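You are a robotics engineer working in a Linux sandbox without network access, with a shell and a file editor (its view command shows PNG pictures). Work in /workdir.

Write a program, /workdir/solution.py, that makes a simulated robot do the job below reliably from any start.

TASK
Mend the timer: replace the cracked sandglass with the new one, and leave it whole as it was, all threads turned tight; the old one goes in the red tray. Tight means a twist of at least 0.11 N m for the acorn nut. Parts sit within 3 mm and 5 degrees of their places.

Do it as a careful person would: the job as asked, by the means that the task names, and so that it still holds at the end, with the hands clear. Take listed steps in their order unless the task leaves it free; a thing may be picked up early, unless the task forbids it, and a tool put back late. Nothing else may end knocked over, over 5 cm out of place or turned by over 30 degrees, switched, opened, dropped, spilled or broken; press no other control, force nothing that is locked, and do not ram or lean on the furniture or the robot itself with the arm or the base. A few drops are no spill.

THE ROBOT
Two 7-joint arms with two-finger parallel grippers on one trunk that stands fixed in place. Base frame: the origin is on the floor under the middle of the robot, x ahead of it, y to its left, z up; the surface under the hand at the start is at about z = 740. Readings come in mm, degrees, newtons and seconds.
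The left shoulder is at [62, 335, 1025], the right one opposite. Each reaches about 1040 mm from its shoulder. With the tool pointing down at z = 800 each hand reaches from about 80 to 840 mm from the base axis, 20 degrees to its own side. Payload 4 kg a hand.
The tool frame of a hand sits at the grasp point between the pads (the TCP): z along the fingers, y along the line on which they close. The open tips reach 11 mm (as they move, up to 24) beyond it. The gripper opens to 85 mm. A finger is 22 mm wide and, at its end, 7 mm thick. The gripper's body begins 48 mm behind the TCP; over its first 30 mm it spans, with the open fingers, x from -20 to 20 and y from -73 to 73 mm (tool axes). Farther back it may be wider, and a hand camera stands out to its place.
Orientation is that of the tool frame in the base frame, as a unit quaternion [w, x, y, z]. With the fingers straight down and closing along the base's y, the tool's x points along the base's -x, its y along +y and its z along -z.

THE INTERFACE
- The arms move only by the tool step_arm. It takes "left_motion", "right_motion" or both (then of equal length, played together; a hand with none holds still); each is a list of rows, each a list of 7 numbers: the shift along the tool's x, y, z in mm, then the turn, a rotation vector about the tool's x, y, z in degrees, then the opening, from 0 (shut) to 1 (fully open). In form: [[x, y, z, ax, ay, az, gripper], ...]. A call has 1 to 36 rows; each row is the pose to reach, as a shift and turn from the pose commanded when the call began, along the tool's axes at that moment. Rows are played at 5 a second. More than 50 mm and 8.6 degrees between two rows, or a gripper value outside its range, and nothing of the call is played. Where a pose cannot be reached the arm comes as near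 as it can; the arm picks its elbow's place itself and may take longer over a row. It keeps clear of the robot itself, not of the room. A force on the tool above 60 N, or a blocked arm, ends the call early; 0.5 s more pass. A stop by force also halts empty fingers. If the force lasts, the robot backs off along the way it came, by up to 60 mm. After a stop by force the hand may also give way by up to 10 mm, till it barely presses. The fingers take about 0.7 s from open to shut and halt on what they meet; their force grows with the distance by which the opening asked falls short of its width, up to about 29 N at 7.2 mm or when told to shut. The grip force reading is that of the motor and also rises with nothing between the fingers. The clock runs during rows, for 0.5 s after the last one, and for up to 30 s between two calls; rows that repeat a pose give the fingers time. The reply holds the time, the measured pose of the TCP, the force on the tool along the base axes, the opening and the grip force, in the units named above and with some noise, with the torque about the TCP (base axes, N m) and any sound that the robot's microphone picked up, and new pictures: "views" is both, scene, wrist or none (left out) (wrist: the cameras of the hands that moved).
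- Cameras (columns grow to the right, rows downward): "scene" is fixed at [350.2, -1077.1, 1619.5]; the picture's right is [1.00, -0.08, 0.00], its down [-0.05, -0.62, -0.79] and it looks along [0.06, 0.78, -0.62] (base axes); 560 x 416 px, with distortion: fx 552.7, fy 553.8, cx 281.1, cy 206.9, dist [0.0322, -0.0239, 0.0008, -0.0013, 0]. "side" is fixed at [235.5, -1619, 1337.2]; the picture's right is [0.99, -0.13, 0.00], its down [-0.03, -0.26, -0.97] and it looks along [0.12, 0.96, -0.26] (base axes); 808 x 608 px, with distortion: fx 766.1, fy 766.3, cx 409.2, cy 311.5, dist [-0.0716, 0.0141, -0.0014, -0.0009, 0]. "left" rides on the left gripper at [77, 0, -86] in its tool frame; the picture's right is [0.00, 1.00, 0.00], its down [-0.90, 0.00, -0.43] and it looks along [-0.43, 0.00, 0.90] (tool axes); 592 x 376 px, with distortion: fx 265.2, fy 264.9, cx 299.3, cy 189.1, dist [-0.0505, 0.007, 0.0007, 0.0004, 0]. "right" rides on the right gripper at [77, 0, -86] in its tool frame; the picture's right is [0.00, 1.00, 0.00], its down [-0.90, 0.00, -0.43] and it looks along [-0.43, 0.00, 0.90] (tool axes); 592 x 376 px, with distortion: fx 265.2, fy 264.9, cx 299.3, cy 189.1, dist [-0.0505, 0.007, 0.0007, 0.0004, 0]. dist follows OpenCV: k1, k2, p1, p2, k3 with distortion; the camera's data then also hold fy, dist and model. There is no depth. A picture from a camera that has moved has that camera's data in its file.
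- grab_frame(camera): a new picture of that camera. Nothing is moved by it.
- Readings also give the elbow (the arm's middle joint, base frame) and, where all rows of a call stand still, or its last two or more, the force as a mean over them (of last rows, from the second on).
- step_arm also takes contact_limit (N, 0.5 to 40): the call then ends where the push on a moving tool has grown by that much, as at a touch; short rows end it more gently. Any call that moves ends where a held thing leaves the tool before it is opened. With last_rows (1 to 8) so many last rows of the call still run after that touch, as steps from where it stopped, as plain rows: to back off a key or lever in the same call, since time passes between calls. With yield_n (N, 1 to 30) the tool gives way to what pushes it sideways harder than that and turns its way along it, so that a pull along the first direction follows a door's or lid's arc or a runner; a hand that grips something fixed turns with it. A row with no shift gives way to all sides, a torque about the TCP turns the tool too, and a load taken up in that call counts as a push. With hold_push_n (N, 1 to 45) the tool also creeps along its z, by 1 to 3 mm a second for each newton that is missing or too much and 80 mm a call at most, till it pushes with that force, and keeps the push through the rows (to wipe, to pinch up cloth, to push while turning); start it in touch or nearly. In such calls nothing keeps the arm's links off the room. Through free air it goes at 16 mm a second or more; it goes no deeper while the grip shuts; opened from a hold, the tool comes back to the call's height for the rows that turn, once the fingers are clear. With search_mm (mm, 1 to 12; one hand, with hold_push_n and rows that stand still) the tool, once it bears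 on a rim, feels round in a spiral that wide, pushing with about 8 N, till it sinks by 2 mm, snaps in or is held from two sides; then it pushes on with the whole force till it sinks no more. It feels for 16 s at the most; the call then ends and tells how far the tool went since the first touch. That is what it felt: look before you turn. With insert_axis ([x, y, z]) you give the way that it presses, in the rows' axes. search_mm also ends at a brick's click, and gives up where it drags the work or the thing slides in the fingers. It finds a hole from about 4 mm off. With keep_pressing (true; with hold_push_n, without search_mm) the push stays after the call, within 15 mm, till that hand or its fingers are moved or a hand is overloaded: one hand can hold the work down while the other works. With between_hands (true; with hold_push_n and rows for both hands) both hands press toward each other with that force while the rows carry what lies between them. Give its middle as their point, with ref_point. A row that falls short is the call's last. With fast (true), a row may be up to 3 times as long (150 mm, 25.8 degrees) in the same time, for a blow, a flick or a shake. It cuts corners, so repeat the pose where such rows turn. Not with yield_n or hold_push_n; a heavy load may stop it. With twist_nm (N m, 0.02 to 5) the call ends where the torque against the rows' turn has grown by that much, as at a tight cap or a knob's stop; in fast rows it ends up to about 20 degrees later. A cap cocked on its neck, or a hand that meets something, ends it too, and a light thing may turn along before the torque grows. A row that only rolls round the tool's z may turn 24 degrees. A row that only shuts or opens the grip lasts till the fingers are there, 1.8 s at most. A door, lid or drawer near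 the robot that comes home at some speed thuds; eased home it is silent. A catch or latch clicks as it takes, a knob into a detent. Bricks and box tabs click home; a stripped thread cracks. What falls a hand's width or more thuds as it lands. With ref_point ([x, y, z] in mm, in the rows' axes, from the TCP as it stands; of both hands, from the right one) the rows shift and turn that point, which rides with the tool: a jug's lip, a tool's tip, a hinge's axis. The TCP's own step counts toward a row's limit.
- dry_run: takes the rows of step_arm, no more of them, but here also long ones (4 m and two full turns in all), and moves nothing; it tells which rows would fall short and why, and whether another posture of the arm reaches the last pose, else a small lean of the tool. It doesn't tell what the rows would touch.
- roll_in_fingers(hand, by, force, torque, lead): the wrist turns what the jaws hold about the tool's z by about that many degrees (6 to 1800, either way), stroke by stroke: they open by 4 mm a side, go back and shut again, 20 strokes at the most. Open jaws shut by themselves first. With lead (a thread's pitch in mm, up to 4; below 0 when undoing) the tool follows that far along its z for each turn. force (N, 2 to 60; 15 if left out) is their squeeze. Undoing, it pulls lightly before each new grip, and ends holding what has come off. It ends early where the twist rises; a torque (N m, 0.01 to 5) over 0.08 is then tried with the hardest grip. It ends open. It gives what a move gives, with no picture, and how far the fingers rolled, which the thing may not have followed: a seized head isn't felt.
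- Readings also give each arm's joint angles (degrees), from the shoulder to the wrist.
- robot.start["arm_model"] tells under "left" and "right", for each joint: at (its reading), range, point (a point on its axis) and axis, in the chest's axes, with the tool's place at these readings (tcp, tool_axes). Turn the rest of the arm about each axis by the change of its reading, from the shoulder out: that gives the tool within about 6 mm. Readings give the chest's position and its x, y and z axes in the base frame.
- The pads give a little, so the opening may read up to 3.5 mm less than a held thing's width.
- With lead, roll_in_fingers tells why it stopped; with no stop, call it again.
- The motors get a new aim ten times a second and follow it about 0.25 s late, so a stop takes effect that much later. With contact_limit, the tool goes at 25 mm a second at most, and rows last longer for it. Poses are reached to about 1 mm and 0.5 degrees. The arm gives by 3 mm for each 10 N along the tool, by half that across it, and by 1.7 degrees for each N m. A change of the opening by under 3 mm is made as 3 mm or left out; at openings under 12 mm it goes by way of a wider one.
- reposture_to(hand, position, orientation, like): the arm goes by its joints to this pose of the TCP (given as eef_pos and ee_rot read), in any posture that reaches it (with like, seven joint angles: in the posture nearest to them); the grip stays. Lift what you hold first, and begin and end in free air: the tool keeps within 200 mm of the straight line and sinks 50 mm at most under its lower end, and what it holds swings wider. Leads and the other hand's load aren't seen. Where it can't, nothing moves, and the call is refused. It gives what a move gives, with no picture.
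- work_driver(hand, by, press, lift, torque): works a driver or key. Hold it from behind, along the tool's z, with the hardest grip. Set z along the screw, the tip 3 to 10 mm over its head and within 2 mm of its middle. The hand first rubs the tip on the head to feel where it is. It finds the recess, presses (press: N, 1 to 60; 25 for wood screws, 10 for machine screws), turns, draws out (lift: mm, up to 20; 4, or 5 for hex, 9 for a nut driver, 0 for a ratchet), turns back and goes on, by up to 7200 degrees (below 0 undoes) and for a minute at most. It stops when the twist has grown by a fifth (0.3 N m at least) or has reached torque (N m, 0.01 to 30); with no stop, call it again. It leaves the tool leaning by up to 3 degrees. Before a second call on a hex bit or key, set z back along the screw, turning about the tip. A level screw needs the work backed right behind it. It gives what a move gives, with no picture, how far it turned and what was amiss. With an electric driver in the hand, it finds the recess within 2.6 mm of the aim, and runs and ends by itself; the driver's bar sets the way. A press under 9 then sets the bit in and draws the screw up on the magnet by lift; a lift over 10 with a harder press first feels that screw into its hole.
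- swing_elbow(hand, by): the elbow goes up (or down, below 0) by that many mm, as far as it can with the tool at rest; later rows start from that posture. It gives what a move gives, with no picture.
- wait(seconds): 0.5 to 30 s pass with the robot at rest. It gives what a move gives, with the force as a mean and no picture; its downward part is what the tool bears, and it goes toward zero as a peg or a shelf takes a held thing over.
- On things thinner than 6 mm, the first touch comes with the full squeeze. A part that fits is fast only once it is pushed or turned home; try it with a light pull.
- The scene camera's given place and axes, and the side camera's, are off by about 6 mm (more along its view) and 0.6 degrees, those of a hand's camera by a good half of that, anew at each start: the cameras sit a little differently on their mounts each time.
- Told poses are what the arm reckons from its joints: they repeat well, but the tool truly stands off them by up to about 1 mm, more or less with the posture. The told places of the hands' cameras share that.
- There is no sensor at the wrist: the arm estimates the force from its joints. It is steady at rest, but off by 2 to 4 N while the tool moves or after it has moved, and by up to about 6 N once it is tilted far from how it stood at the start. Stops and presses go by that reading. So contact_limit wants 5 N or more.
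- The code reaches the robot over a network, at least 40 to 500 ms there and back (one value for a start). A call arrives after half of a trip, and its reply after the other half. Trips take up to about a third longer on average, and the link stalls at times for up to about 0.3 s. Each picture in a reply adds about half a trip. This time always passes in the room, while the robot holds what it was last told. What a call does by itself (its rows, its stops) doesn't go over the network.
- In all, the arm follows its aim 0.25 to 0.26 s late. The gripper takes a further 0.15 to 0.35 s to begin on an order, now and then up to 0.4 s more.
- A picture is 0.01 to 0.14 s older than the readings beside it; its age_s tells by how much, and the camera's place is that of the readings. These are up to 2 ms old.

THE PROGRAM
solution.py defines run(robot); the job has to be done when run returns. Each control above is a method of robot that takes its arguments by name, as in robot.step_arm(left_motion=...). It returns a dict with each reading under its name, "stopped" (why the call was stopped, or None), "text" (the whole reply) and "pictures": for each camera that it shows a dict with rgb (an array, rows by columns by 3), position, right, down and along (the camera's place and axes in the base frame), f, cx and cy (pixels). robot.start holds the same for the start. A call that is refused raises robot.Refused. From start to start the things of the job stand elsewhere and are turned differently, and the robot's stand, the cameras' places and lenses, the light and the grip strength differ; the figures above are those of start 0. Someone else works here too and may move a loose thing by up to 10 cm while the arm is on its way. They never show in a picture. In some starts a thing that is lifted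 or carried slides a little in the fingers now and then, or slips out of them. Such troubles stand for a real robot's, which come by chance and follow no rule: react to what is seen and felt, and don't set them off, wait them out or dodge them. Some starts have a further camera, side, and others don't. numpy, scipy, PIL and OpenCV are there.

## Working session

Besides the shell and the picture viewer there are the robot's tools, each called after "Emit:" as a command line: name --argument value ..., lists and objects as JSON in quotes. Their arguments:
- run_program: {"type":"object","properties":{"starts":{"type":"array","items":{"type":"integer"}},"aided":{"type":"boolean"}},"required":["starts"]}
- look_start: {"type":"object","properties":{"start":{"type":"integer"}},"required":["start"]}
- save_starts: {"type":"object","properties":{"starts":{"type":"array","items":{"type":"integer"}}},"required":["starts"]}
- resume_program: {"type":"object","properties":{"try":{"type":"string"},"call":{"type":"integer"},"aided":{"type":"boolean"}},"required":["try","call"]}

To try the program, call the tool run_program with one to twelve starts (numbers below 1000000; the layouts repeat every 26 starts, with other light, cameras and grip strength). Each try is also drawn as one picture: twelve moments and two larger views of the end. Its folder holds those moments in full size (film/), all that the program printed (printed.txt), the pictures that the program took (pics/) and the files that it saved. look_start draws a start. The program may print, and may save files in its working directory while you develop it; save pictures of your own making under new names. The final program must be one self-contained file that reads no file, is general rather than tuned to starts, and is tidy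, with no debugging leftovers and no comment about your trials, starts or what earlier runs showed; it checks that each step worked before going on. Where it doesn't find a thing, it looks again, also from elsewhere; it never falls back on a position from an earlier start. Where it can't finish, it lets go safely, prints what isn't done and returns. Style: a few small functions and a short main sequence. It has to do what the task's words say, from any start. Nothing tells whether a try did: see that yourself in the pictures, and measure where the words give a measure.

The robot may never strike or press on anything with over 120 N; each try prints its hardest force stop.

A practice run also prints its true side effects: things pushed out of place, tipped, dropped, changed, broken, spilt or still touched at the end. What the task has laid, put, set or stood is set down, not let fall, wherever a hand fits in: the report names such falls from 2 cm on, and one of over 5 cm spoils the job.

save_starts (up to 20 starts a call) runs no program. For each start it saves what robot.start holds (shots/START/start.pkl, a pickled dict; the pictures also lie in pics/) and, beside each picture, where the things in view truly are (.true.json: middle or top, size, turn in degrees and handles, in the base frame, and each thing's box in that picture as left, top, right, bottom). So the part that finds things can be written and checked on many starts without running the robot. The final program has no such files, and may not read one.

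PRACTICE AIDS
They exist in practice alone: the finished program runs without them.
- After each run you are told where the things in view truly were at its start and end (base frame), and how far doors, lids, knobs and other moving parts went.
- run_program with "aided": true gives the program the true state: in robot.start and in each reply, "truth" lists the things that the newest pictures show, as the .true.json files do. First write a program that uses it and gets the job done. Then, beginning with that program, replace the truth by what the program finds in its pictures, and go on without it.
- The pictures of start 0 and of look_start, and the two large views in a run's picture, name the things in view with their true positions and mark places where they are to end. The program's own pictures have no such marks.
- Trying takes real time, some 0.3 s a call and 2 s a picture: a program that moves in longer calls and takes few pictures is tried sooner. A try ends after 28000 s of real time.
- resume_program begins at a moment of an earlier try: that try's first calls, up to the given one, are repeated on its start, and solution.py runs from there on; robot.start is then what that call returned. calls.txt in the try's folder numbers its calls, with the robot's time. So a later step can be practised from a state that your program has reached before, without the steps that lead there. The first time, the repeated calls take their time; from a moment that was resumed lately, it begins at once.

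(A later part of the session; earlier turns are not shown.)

Emit:
run_program --starts '[153,154,1004,2019,30007,41234,55555,60021,123456,271828,654321,987654]'

```text
start 153: the program ran to its end; ended at 1217 s after 540 calls; force stops 0; side effects: none; picture: runs/038_start153/film.png
truly, at the start (base frame, mm): sand timer frame middle [607.0, 118.0, 823.0], turned -67.0 degrees; new sandglass middle [485.0, 312.0, 813.0], turned -23.0 degrees; timer top plate middle [607.0, 118.0, 904.0], turned -67.0 degrees; acorn nut middle [653.0, 138.0, 909.0], turned -67.0 degrees; acorn nut middle [567.0, 148.0, 909.0], turned -67.0 degrees; acorn nut middle [601.0, 69.0, 909.0], turned -67.0 degrees; cracked sandglass middle [607.0, 118.0, 823.0], turned -67.0 degrees; red tray top [476.0, -210.0, 744.0], turned -61.0 degrees; glass board middle [525.0, 316.0, 744.0], turned -95.0 degrees; red tray middle [476.0, -210.0, 755.0], turned -61.0 degrees
truly, at the end (base frame, mm): sand timer frame middle [607.0, 119.0, 823.0], turned -67.0 degrees; new sandglass middle [608.0, 119.0, 823.0], turned -93.0 degrees; timer top plate middle [607.0, 119.0, 904.0], turned -67.0 degrees; acorn nut middle [653.0, 138.0, 909.0], turned 114.0 degrees; acorn nut middle [567.0, 149.0, 909.0], turned 55.0 degrees; acorn nut middle [601.0, 69.0, 909.0], turned -30.0 degrees; cracked sandglass middle [475.0, -210.0, 809.0], turned -83.0 degrees; red tray top [476.0, -210.0, 744.0], turned -61.0 degrees; glass board middle [525.0, 316.0, 744.0], turned -95.0 degrees
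screw_on: the acorn nut has moved
The timer is mended.

start 154: the program ran to its end; ended at 1407 s after 538 calls; force stops 0; side effects: none; picture: runs/038_start154/film.png
truly, at the start (base frame, mm): sand timer frame middle [692.0, 113.0, 823.0], turned -118.0 degrees; new sandglass middle [619.0, 334.0, 813.0], turned -120.0 degrees; timer top plate middle [692.0, 113.0, 904.0], turned -118.0 degrees; acorn nut middle [736.0, 90.0, 909.0], turned -118.0 degrees; acorn nut middle [690.0, 163.0, 909.0], turned -118.0 degrees; acorn nut middle [650.0, 86.0, 909.0], turned -118.0 degrees; cracked sandglass middle [692.0, 113.0, 823.0], turned -118.0 degrees; red tray top [574.0, -109.0, 744.0], turned -120.0 degrees
truly, at the end (base frame, mm): sand timer frame middle [693.0, 114.0, 823.0], turned -118.0 degrees; new sandglass middle [693.0, 113.0, 823.0], turned -116.0 degrees; timer top plate middle [693.0, 114.0, 904.0], turned -118.0 degrees; acorn nut middle [737.0, 91.0, 909.0], turned 107.0 degrees; acorn nut middle [691.0, 164.0, 909.0], turned 96.0 degrees; acorn nut middle [651.0, 87.0, 909.0], turned -136.0 degrees; cracked sandglass middle [574.0, -109.0, 809.0], turned 177.0 degrees; red tray top [574.0, -109.0, 744.0], turned -120.0 degrees; red tray middle [574.0, -109.0, 755.0], turned -120.0 degrees; glass board middle [565.0, 352.0, 744.0], turned -95.0 degrees
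The timer is mended.

start 1004: the program ran to its end; ended at 1346 s after 577 calls; force stops 0; side effects: none; picture: runs/038_start1004/film.png
truly, at the start (base frame, mm): sand timer frame middle [633.0, -16.0, 823.0], turned -84.0 degrees; new sandglass middle [490.0, 102.0, 765.0], turned 13.0 degrees; timer top plate middle [633.0, -16.0, 904.0], turned -84.0 degrees; acorn nut middle [683.0, -10.0, 909.0], turned -84.0 degrees; acorn nut middle [604.0, 24.0, 909.0], turned -84.0 degrees; acorn nut middle [613.0, -62.0, 909.0], turned -84.0 degrees; cracked sandglass middle [633.0, -16.0, 823.0], turned -84.0 degrees; red tray top [511.0, -237.0, 744.0], turned -129.0 degrees; red tray middle [511.0, -237.0, 755.0], turned -129.0 degrees
truly, at the end (base frame, mm): sand timer frame middle [634.0, -16.0, 823.0], turned -83.0 degrees; new sandglass middle [635.0, -16.0, 823.0], turned -160.0 degrees; timer top plate middle [635.0, -17.0, 904.0], turned -83.0 degrees; acorn nut middle [684.0, -11.0, 909.0], turned -57.0 degrees; acorn nut middle [605.0, 24.0, 909.0], turned -81.0 degrees; acorn nut middle [615.0, -62.0, 909.0], turned -58.0 degrees; cracked sandglass middle [509.0, -237.0, 809.0], turned -85.0 degrees; red tray top [511.0, -237.0, 744.0], turned -129.0 degrees; glass board middle [500.0, 260.0, 744.0], turned -83.0 degrees
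screw_on: the acorn nut slipped out of the fingers
The timer is mended.

start 2019: the program ran to its end; ended at 1061 s after 519 calls; force stops 0; side effects: none; picture: runs/038_start2019/film.png
truly, at the start (base frame, mm): sand timer frame middle [509.0, 29.0, 823.0], turned -81.0 degrees; new sandglass middle [415.0, 178.0, 813.0], turned -60.0 degrees; timer top plate middle [509.0, 29.0, 904.0], turned -81.0 degrees; acorn nut middle [559.0, 37.0, 909.0], turned -81.0 degrees; acorn nut middle [477.0, 67.0, 909.0], turned -81.0 degrees; acorn nut middle [492.0, -18.0, 909.0], turned -81.0 degrees; cracked sandglass middle [509.0, 29.0, 823.0], turned -81.0 degrees; red tray top [461.0, -221.0, 744.0], turned -125.0 degrees; glass board middle [432.0, 219.0, 744.0], turned -119.0 degrees; red tray middle [461.0, -221.0, 755.0], turned -125.0 degrees
truly, at the end (base frame, mm): sand timer frame middle [508.0, 27.0, 823.0], turned -80.0 degrees; new sandglass middle [508.0, 26.0, 823.0], turned -139.0 degrees; timer top plate middle [508.0, 26.0, 904.0], turned -80.0 degrees; acorn nut middle [557.0, 35.0, 909.0], turned -45.0 degrees; acorn nut middle [476.0, 65.0, 909.0], turned -50.0 degrees; acorn nut middle [491.0, -20.0, 909.0], turned -63.0 degrees; cracked sandglass middle [461.0, -221.0, 809.0], turned -83.0 degrees; red tray top [461.0, -221.0, 744.0], turned -125.0 degrees; glass board middle [432.0, 219.0, 744.0], turned -119.0 degrees
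The timer is mended.

start 30007: the program ran to its end; ended at 1285 s after 538 calls; force stops 0; side effects: none; picture: runs/038_start30007/film.png
truly, at the start (base frame, mm): sand timer frame middle [545.0, 46.0, 823.0], turned -142.0 degrees; new sandglass middle [419.0, 290.0, 813.0], turned 127.0 degrees; timer top plate middle [545.0, 46.0, 904.0], turned -142.0 degrees; acorn nut middle [576.0, 7.0, 909.0], turned -142.0 degrees; acorn nut middle [563.0, 93.0, 909.0], turned -142.0 degrees; acorn nut middle [496.0, 39.0, 909.0], turned -142.0 degrees; cracked sandglass middle [545.0, 46.0, 823.0], turned -142.0 degrees; red tray top [448.0, -200.0, 744.0], turned -80.0 degrees; red tray middle [448.0, -200.0, 755.0], turned -80.0 degrees; glass board middle [485.0, 319.0, 744.0], turned -107.0 degrees
truly, at the end (base frame, mm): sand timer frame middle [543.0, 45.0, 823.0], turned -149.0 degrees; new sandglass middle [544.0, 45.0, 823.0], turned 98.0 degrees; timer top plate middle [543.0, 46.0, 904.0], turned -149.0 degrees; acorn nut middle [569.0, 3.0, 909.0], turned -89.0 degrees; acorn nut middle [567.0, 89.0, 909.0], turned -96.0 degrees; acorn nut middle [493.0, 44.0, 909.0], turned -118.0 degrees; cracked sandglass middle [448.0, -199.0, 809.0], turned 156.0 degrees; red tray top [448.0, -200.0, 744.0], turned -80.0 degrees; glass board middle [485.0, 319.0, 744.0], turned -107.0 degrees; sand timer leaflet middle [797.0, 198.0, 873.0], turned -95.0 degrees
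screw_on: the acorn nut slipped out of the fingers
screw_on: the acorn nut has moved
The timer is mended.

start 41234: the program ran to its end; ended at 1254 s after 534 calls; force stops 0; side effects: none; picture: runs/038_start41234/film.png
truly, at the start (base frame, mm): sand timer frame middle [692.0, 113.0, 823.0], turned -118.0 degrees; new sandglass middle [619.0, 334.0, 813.0], turned -120.0 degrees; timer top plate middle [692.0, 113.0, 904.0], turned -118.0 degrees; acorn nut middle [736.0, 90.0, 909.0], turned -118.0 degrees; acorn nut middle [690.0, 163.0, 909.0], turned -118.0 degrees; acorn nut middle [650.0, 87.0, 909.0], turned -118.0 degrees; cracked sandglass middle [692.0, 113.0, 823.0], turned -118.0 degrees; red tray top [574.0, -109.0, 744.0], turned -120.0 degrees; red tray middle [574.0, -109.0, 755.0], turned -120.0 degrees
truly, at the end (base frame, mm): sand timer frame middle [692.0, 113.0, 823.0], turned -118.0 degrees; new sandglass middle [692.0, 113.0, 823.0], turned -117.0 degrees; timer top plate middle [692.0, 112.0, 904.0], turned -118.0 degrees; acorn nut middle [736.0, 89.0, 909.0], turned 111.0 degrees; acorn nut middle [690.0, 163.0, 909.0], turned 98.0 degrees; acorn nut middle [649.0, 87.0, 909.0], turned -131.0 degrees; cracked sandglass middle [574.0, -107.0, 809.0], turned 171.0 degrees; red tray top [574.0, -109.0, 744.0], turned -120.0 degrees; red tray middle [574.0, -109.0, 755.0], turned -120.0 degrees; glass board middle [565.0, 352.0, 744.0], turned -95.0 degrees
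The timer is mended.

start 55555: the program ran to its end; ended at 1072 s after 524 calls; force stops 0; side effects: none; picture: runs/038_start55555/film.png
truly, at the start (base frame, mm): sand timer frame middle [501.0, 48.0, 823.0], turned -22.0 degrees; new sandglass middle [601.0, 313.0, 813.0], turned 2.0 degrees; timer top plate middle [501.0, 47.0, 904.0], turned -22.0 degrees; acorn nut middle [520.0, 94.0, 909.0], turned -22.0 degrees; acorn nut middle [451.0, 41.0, 909.0], turned -22.0 degrees; acorn nut middle [531.0, 8.0, 909.0], turned -22.0 degrees; cracked sandglass middle [501.0, 48.0, 823.0], turned -22.0 degrees; red tray top [592.0, -203.0, 744.0], turned -107.0 degrees; red tray middle [592.0, -203.0, 755.0], turned -107.0 degrees; glass board middle [564.0, 286.0, 744.0], turned -62.0 degrees
truly, at the end (base frame, mm): sand timer frame middle [492.0, 39.0, 823.0], turned -29.0 degrees; new sandglass middle [493.0, 39.0, 823.0], turned -29.0 degrees; timer top plate middle [493.0, 39.0, 904.0], turned -29.0 degrees; acorn nut middle [516.0, 83.0, 909.0], turned -32.0 degrees; acorn nut middle [442.0, 38.0, 909.0], turned 10.0 degrees; acorn nut middle [518.0, -4.0, 909.0], turned 148.0 degrees; cracked sandglass middle [592.0, -204.0, 809.0], turned -75.0 degrees; red tray top [592.0, -203.0, 744.0], turned -107.0 degrees; glass board middle [564.0, 286.0, 744.0], turned -62.0 degrees
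screw_on: the nut is not down on the plate
The timer is mended.

start 60021: the program ran to its end; ended at 1244 s after 588 calls; force stops 0; side effects: none; picture: runs/038_start60021/film.png
truly, at the start (base frame, mm): sand timer frame middle [623.0, 121.0, 823.0], turned -111.0 degrees; new sandglass middle [585.0, 364.0, 813.0], turned -143.0 degrees; timer top plate middle [623.0, 121.0, 904.0], turned -111.0 degrees; acorn nut middle [670.0, 103.0, 909.0], turned -111.0 degrees; acorn nut middle [615.0, 170.0, 909.0], turned -111.0 degrees; acorn nut middle [584.0, 89.0, 909.0], turned -111.0 degrees; cracked sandglass middle [623.0, 121.0, 823.0], turned -111.0 degrees; red tray top [522.0, -107.0, 744.0], turned -85.0 degrees; red tray middle [522.0, -107.0, 755.0], turned -85.0 degrees; glass board middle [539.0, 340.0, 744.0], turned -80.0 degrees
truly, at the end (base frame, mm): sand timer frame middle [622.0, 122.0, 823.0], turned -108.0 degrees; new sandglass middle [622.0, 123.0, 823.0], turned 109.0 degrees; timer top plate middle [621.0, 123.0, 904.0], turned -107.0 degrees; acorn nut middle [669.0, 107.0, 909.0], turned 75.0 degrees; acorn nut middle [611.0, 171.0, 909.0], turned -124.0 degrees; acorn nut middle [585.0, 89.0, 909.0], turned 76.0 degrees; cracked sandglass middle [522.0, -107.0, 809.0], turned -70.0 degrees; red tray top [522.0, -107.0, 744.0], turned -85.0 degrees; red tray middle [522.0, -107.0, 755.0], turned -85.0 degrees; glass board middle [539.0, 340.0, 744.0], turned -80.0 degrees
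unscrew: the acorn nut slipped out of the fingers
unscrew: the acorn nut slipped out of the fingers
The timer is mended.

start 123456: the program ran to its end; ended at 1030 s after 507 calls; force stops 0; side effects: none; picture: runs/038_start123456/film.png
truly, at the start (base frame, mm): sand timer frame middle [603.0, 142.0, 823.0], turned -110.0 degrees; new sandglass middle [463.0, 398.0, 813.0], turned -96.0 degrees; timer top plate middle [602.0, 143.0, 904.0], turned -110.0 degrees; acorn nut middle [650.0, 125.0, 909.0], turned -110.0 degrees; acorn nut middle [594.0, 192.0, 909.0], turned -110.0 degrees; acorn nut middle [564.0, 110.0, 909.0], turned -110.0 degrees; cracked sandglass middle [603.0, 142.0, 823.0], turned -110.0 degrees; red tray top [519.0, -70.0, 744.0], turned -105.0 degrees; glass board middle [496.0, 395.0, 744.0], turned -70.0 degrees; red tray middle [519.0, -70.0, 755.0], turned -105.0 degrees
truly, at the end (base frame, mm): sand timer frame middle [605.0, 143.0, 823.0], turned -108.0 degrees; new sandglass middle [605.0, 143.0, 823.0], turned 157.0 degrees; timer top plate middle [604.0, 142.0, 904.0], turned -108.0 degrees; acorn nut middle [652.0, 127.0, 909.0], turned -68.0 degrees; acorn nut middle [595.0, 192.0, 909.0], turned -80.0 degrees; acorn nut middle [567.0, 110.0, 909.0], turned -77.0 degrees; cracked sandglass middle [519.0, -70.0, 809.0], turned -69.0 degrees; red tray top [519.0, -70.0, 744.0], turned -105.0 degrees; red tray middle [519.0, -70.0, 755.0], turned -105.0 degrees
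The timer is mended.

start 271828: the program ran to its end; ended at 1274 s after 537 calls; force stops 0; side effects: none; picture: runs/038_start271828/film.png
truly, at the start (base frame, mm): sand timer frame middle [692.0, 113.0, 823.0], turned -118.0 degrees; new sandglass middle [619.0, 334.0, 813.0], turned -120.0 degrees; timer top plate middle [692.0, 113.0, 904.0], turned -118.0 degrees; acorn nut middle [736.0, 90.0, 909.0], turned -118.0 degrees; acorn nut middle [690.0, 163.0, 909.0], turned -118.0 degrees; acorn nut middle [650.0, 87.0, 909.0], turned -118.0 degrees; cracked sandglass middle [692.0, 113.0, 823.0], turned -118.0 degrees; red tray top [574.0, -109.0, 744.0], turned -120.0 degrees; red tray middle [574.0, -109.0, 755.0], turned -120.0 degrees; glass board middle [565.0, 352.0, 744.0], turned -95.0 degrees
truly, at the end (base frame, mm): sand timer frame middle [692.0, 113.0, 823.0], turned -118.0 degrees; new sandglass middle [692.0, 112.0, 823.0], turned -113.0 degrees; timer top plate middle [693.0, 113.0, 904.0], turned -117.0 degrees; acorn nut middle [737.0, 90.0, 909.0], turned 117.0 degrees; acorn nut middle [690.0, 163.0, 909.0], turned 111.0 degrees; acorn nut middle [650.0, 86.0, 909.0], turned -128.0 degrees; cracked sandglass middle [573.0, -108.0, 809.0], turned 170.0 degrees; red tray top [574.0, -109.0, 744.0], turned -120.0 degrees; red tray middle [574.0, -109.0, 755.0], turned -120.0 degrees; glass board middle [565.0, 352.0, 744.0], turned -95.0 degrees
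The timer is mended.

start 654321: the program ran to its end; ended at 1187 s after 597 calls; force stops 0; side effects: none; picture: runs/038_start654321/film.png
truly, at the start (base frame, mm): sand timer frame middle [377.0, 20.0, 823.0], turned -143.0 degrees; new sandglass middle [328.0, 310.0, 765.0], turned 84.0 degrees; timer top plate middle [377.0, 20.0, 904.0], turned -143.0 degrees; acorn nut middle [407.0, -20.0, 909.0], turned -143.0 degrees; acorn nut middle [396.0, 66.0, 909.0], turned -143.0 degrees; acorn nut middle [327.0, 14.0, 909.0], turned -143.0 degrees; cracked sandglass middle [377.0, 20.0, 823.0], turned -143.0 degrees; red tray top [469.0, -237.0, 744.0], turned -90.0 degrees; glass board middle [482.0, 259.0, 744.0], turned -94.0 degrees; red tray middle [469.0, -237.0, 755.0], turned -90.0 degrees
truly, at the end (base frame, mm): sand timer frame middle [377.0, 11.0, 823.0], turned -148.0 degrees; new sandglass middle [377.0, 11.0, 823.0], turned -138.0 degrees; timer top plate middle [376.0, 11.0, 904.0], turned -149.0 degrees; acorn nut middle [403.0, -32.0, 909.0], turned -98.0 degrees; acorn nut middle [401.0, 55.0, 909.0], turned -94.0 degrees; acorn nut middle [327.0, 10.0, 909.0], turned -114.0 degrees; cracked sandglass middle [468.0, -238.0, 809.0], turned 156.0 degrees; red tray top [469.0, -237.0, 744.0], turned -90.0 degrees; glass board middle [482.0, 259.0, 744.0], turned -94.0 degrees; sand timer leaflet middle [803.0, 10.0, 873.0], turned -86.0 degrees
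screw_on: the fingers did not close on the part
The timer is mended.

start 987654: the program ran to its end; ended at 1180 s after 556 calls; force stops 0; side effects: none; picture: runs/038_start987654/film.png
truly, at the start (base frame, mm): sand timer frame middle [627.0, 154.0, 823.0], turned -69.0 degrees; new sandglass middle [385.0, 380.0, 765.0], turned -103.0 degrees; timer top plate middle [627.0, 154.0, 904.0], turned -69.0 degrees; acorn nut middle [674.0, 171.0, 909.0], turned -69.0 degrees; acorn nut middle [589.0, 186.0, 909.0], turned -69.0 degrees; acorn nut middle [619.0, 105.0, 909.0], turned -69.0 degrees; cracked sandglass middle [627.0, 154.0, 823.0], turned -69.0 degrees; red tray top [538.0, -145.0, 744.0], turned -76.0 degrees; glass board middle [539.0, 340.0, 744.0], turned -96.0 degrees; red tray middle [538.0, -145.0, 755.0], turned -76.0 degrees
truly, at the end (base frame, mm): sand timer frame middle [635.0, 150.0, 823.0], turned -80.0 degrees; new sandglass middle [636.0, 150.0, 823.0], turned -8.0 degrees; timer top plate middle [636.0, 149.0, 904.0], turned -79.0 degrees; acorn nut middle [684.0, 159.0, 909.0], turned -91.0 degrees; acorn nut middle [603.0, 188.0, 909.0], turned 100.0 degrees; acorn nut middle [619.0, 103.0, 909.0], turned 125.0 degrees; cracked sandglass middle [538.0, -146.0, 809.0], turned -76.0 degrees; red tray top [538.0, -145.0, 744.0], turned -76.0 degrees; red tray middle [538.0, -145.0, 755.0], turned -76.0 degrees; glass board middle [539.0, 340.0, 744.0], turned -96.0 degrees
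The timer is mended.
```

```bash
cd /workdir && for k in "slipped" "has moved" "did not close" "not down" "60 N" "Not done" "is mended"; do echo "$k: $(grep -l "$k" runs/03[018]_start*/printed.txt | wc -l) tries, $(cat runs/03[018]_start*/printed.txt | grep -c "$k") times"; done; grep -lE "has moved|did not close|not down" runs/03[018]_start*/printed.txt | wc -l; cmp solution.py runs/038_start153/solution.py && cmp solution.py runs/030_start130/solution.py && echo "file = tested file"; grep -nE "open\(|truth|pickle|import |print\(" solution.py; awk 'length>120' solution.py | wc -l
```

```text
slipped: 11 tries, 16 times
has moved: 6 tries, 6 times
did not close: 2 tries, 2 times
not down: 1 tries, 1 times
60 N: 1 tries, 1 times
Not done: 0 tries, 0 times
is mended: 36 tries, 36 times
9
file = tested file
5:from contextlib import suppress
7:import cv2
8:import numpy as np
9:from scipy.spatial.transform import Rotation
989:            print(f'{step.__name__}: {trouble}')
1004:    print('Not done: ' + ', '.join(left) if left else 'The timer is mended.')
0
```

View /workdir/runs/038_start55555/film.png

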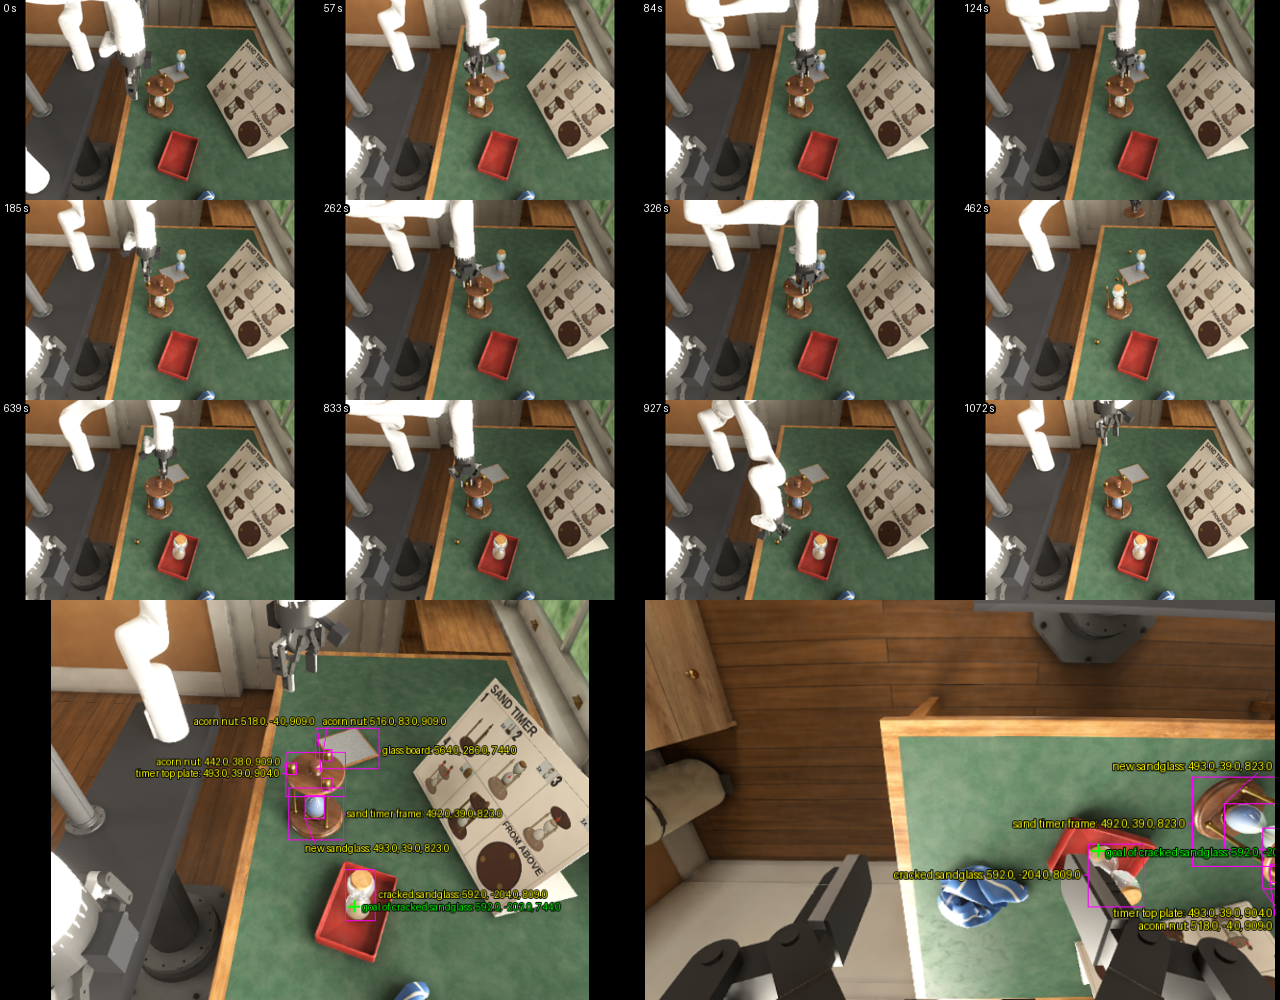

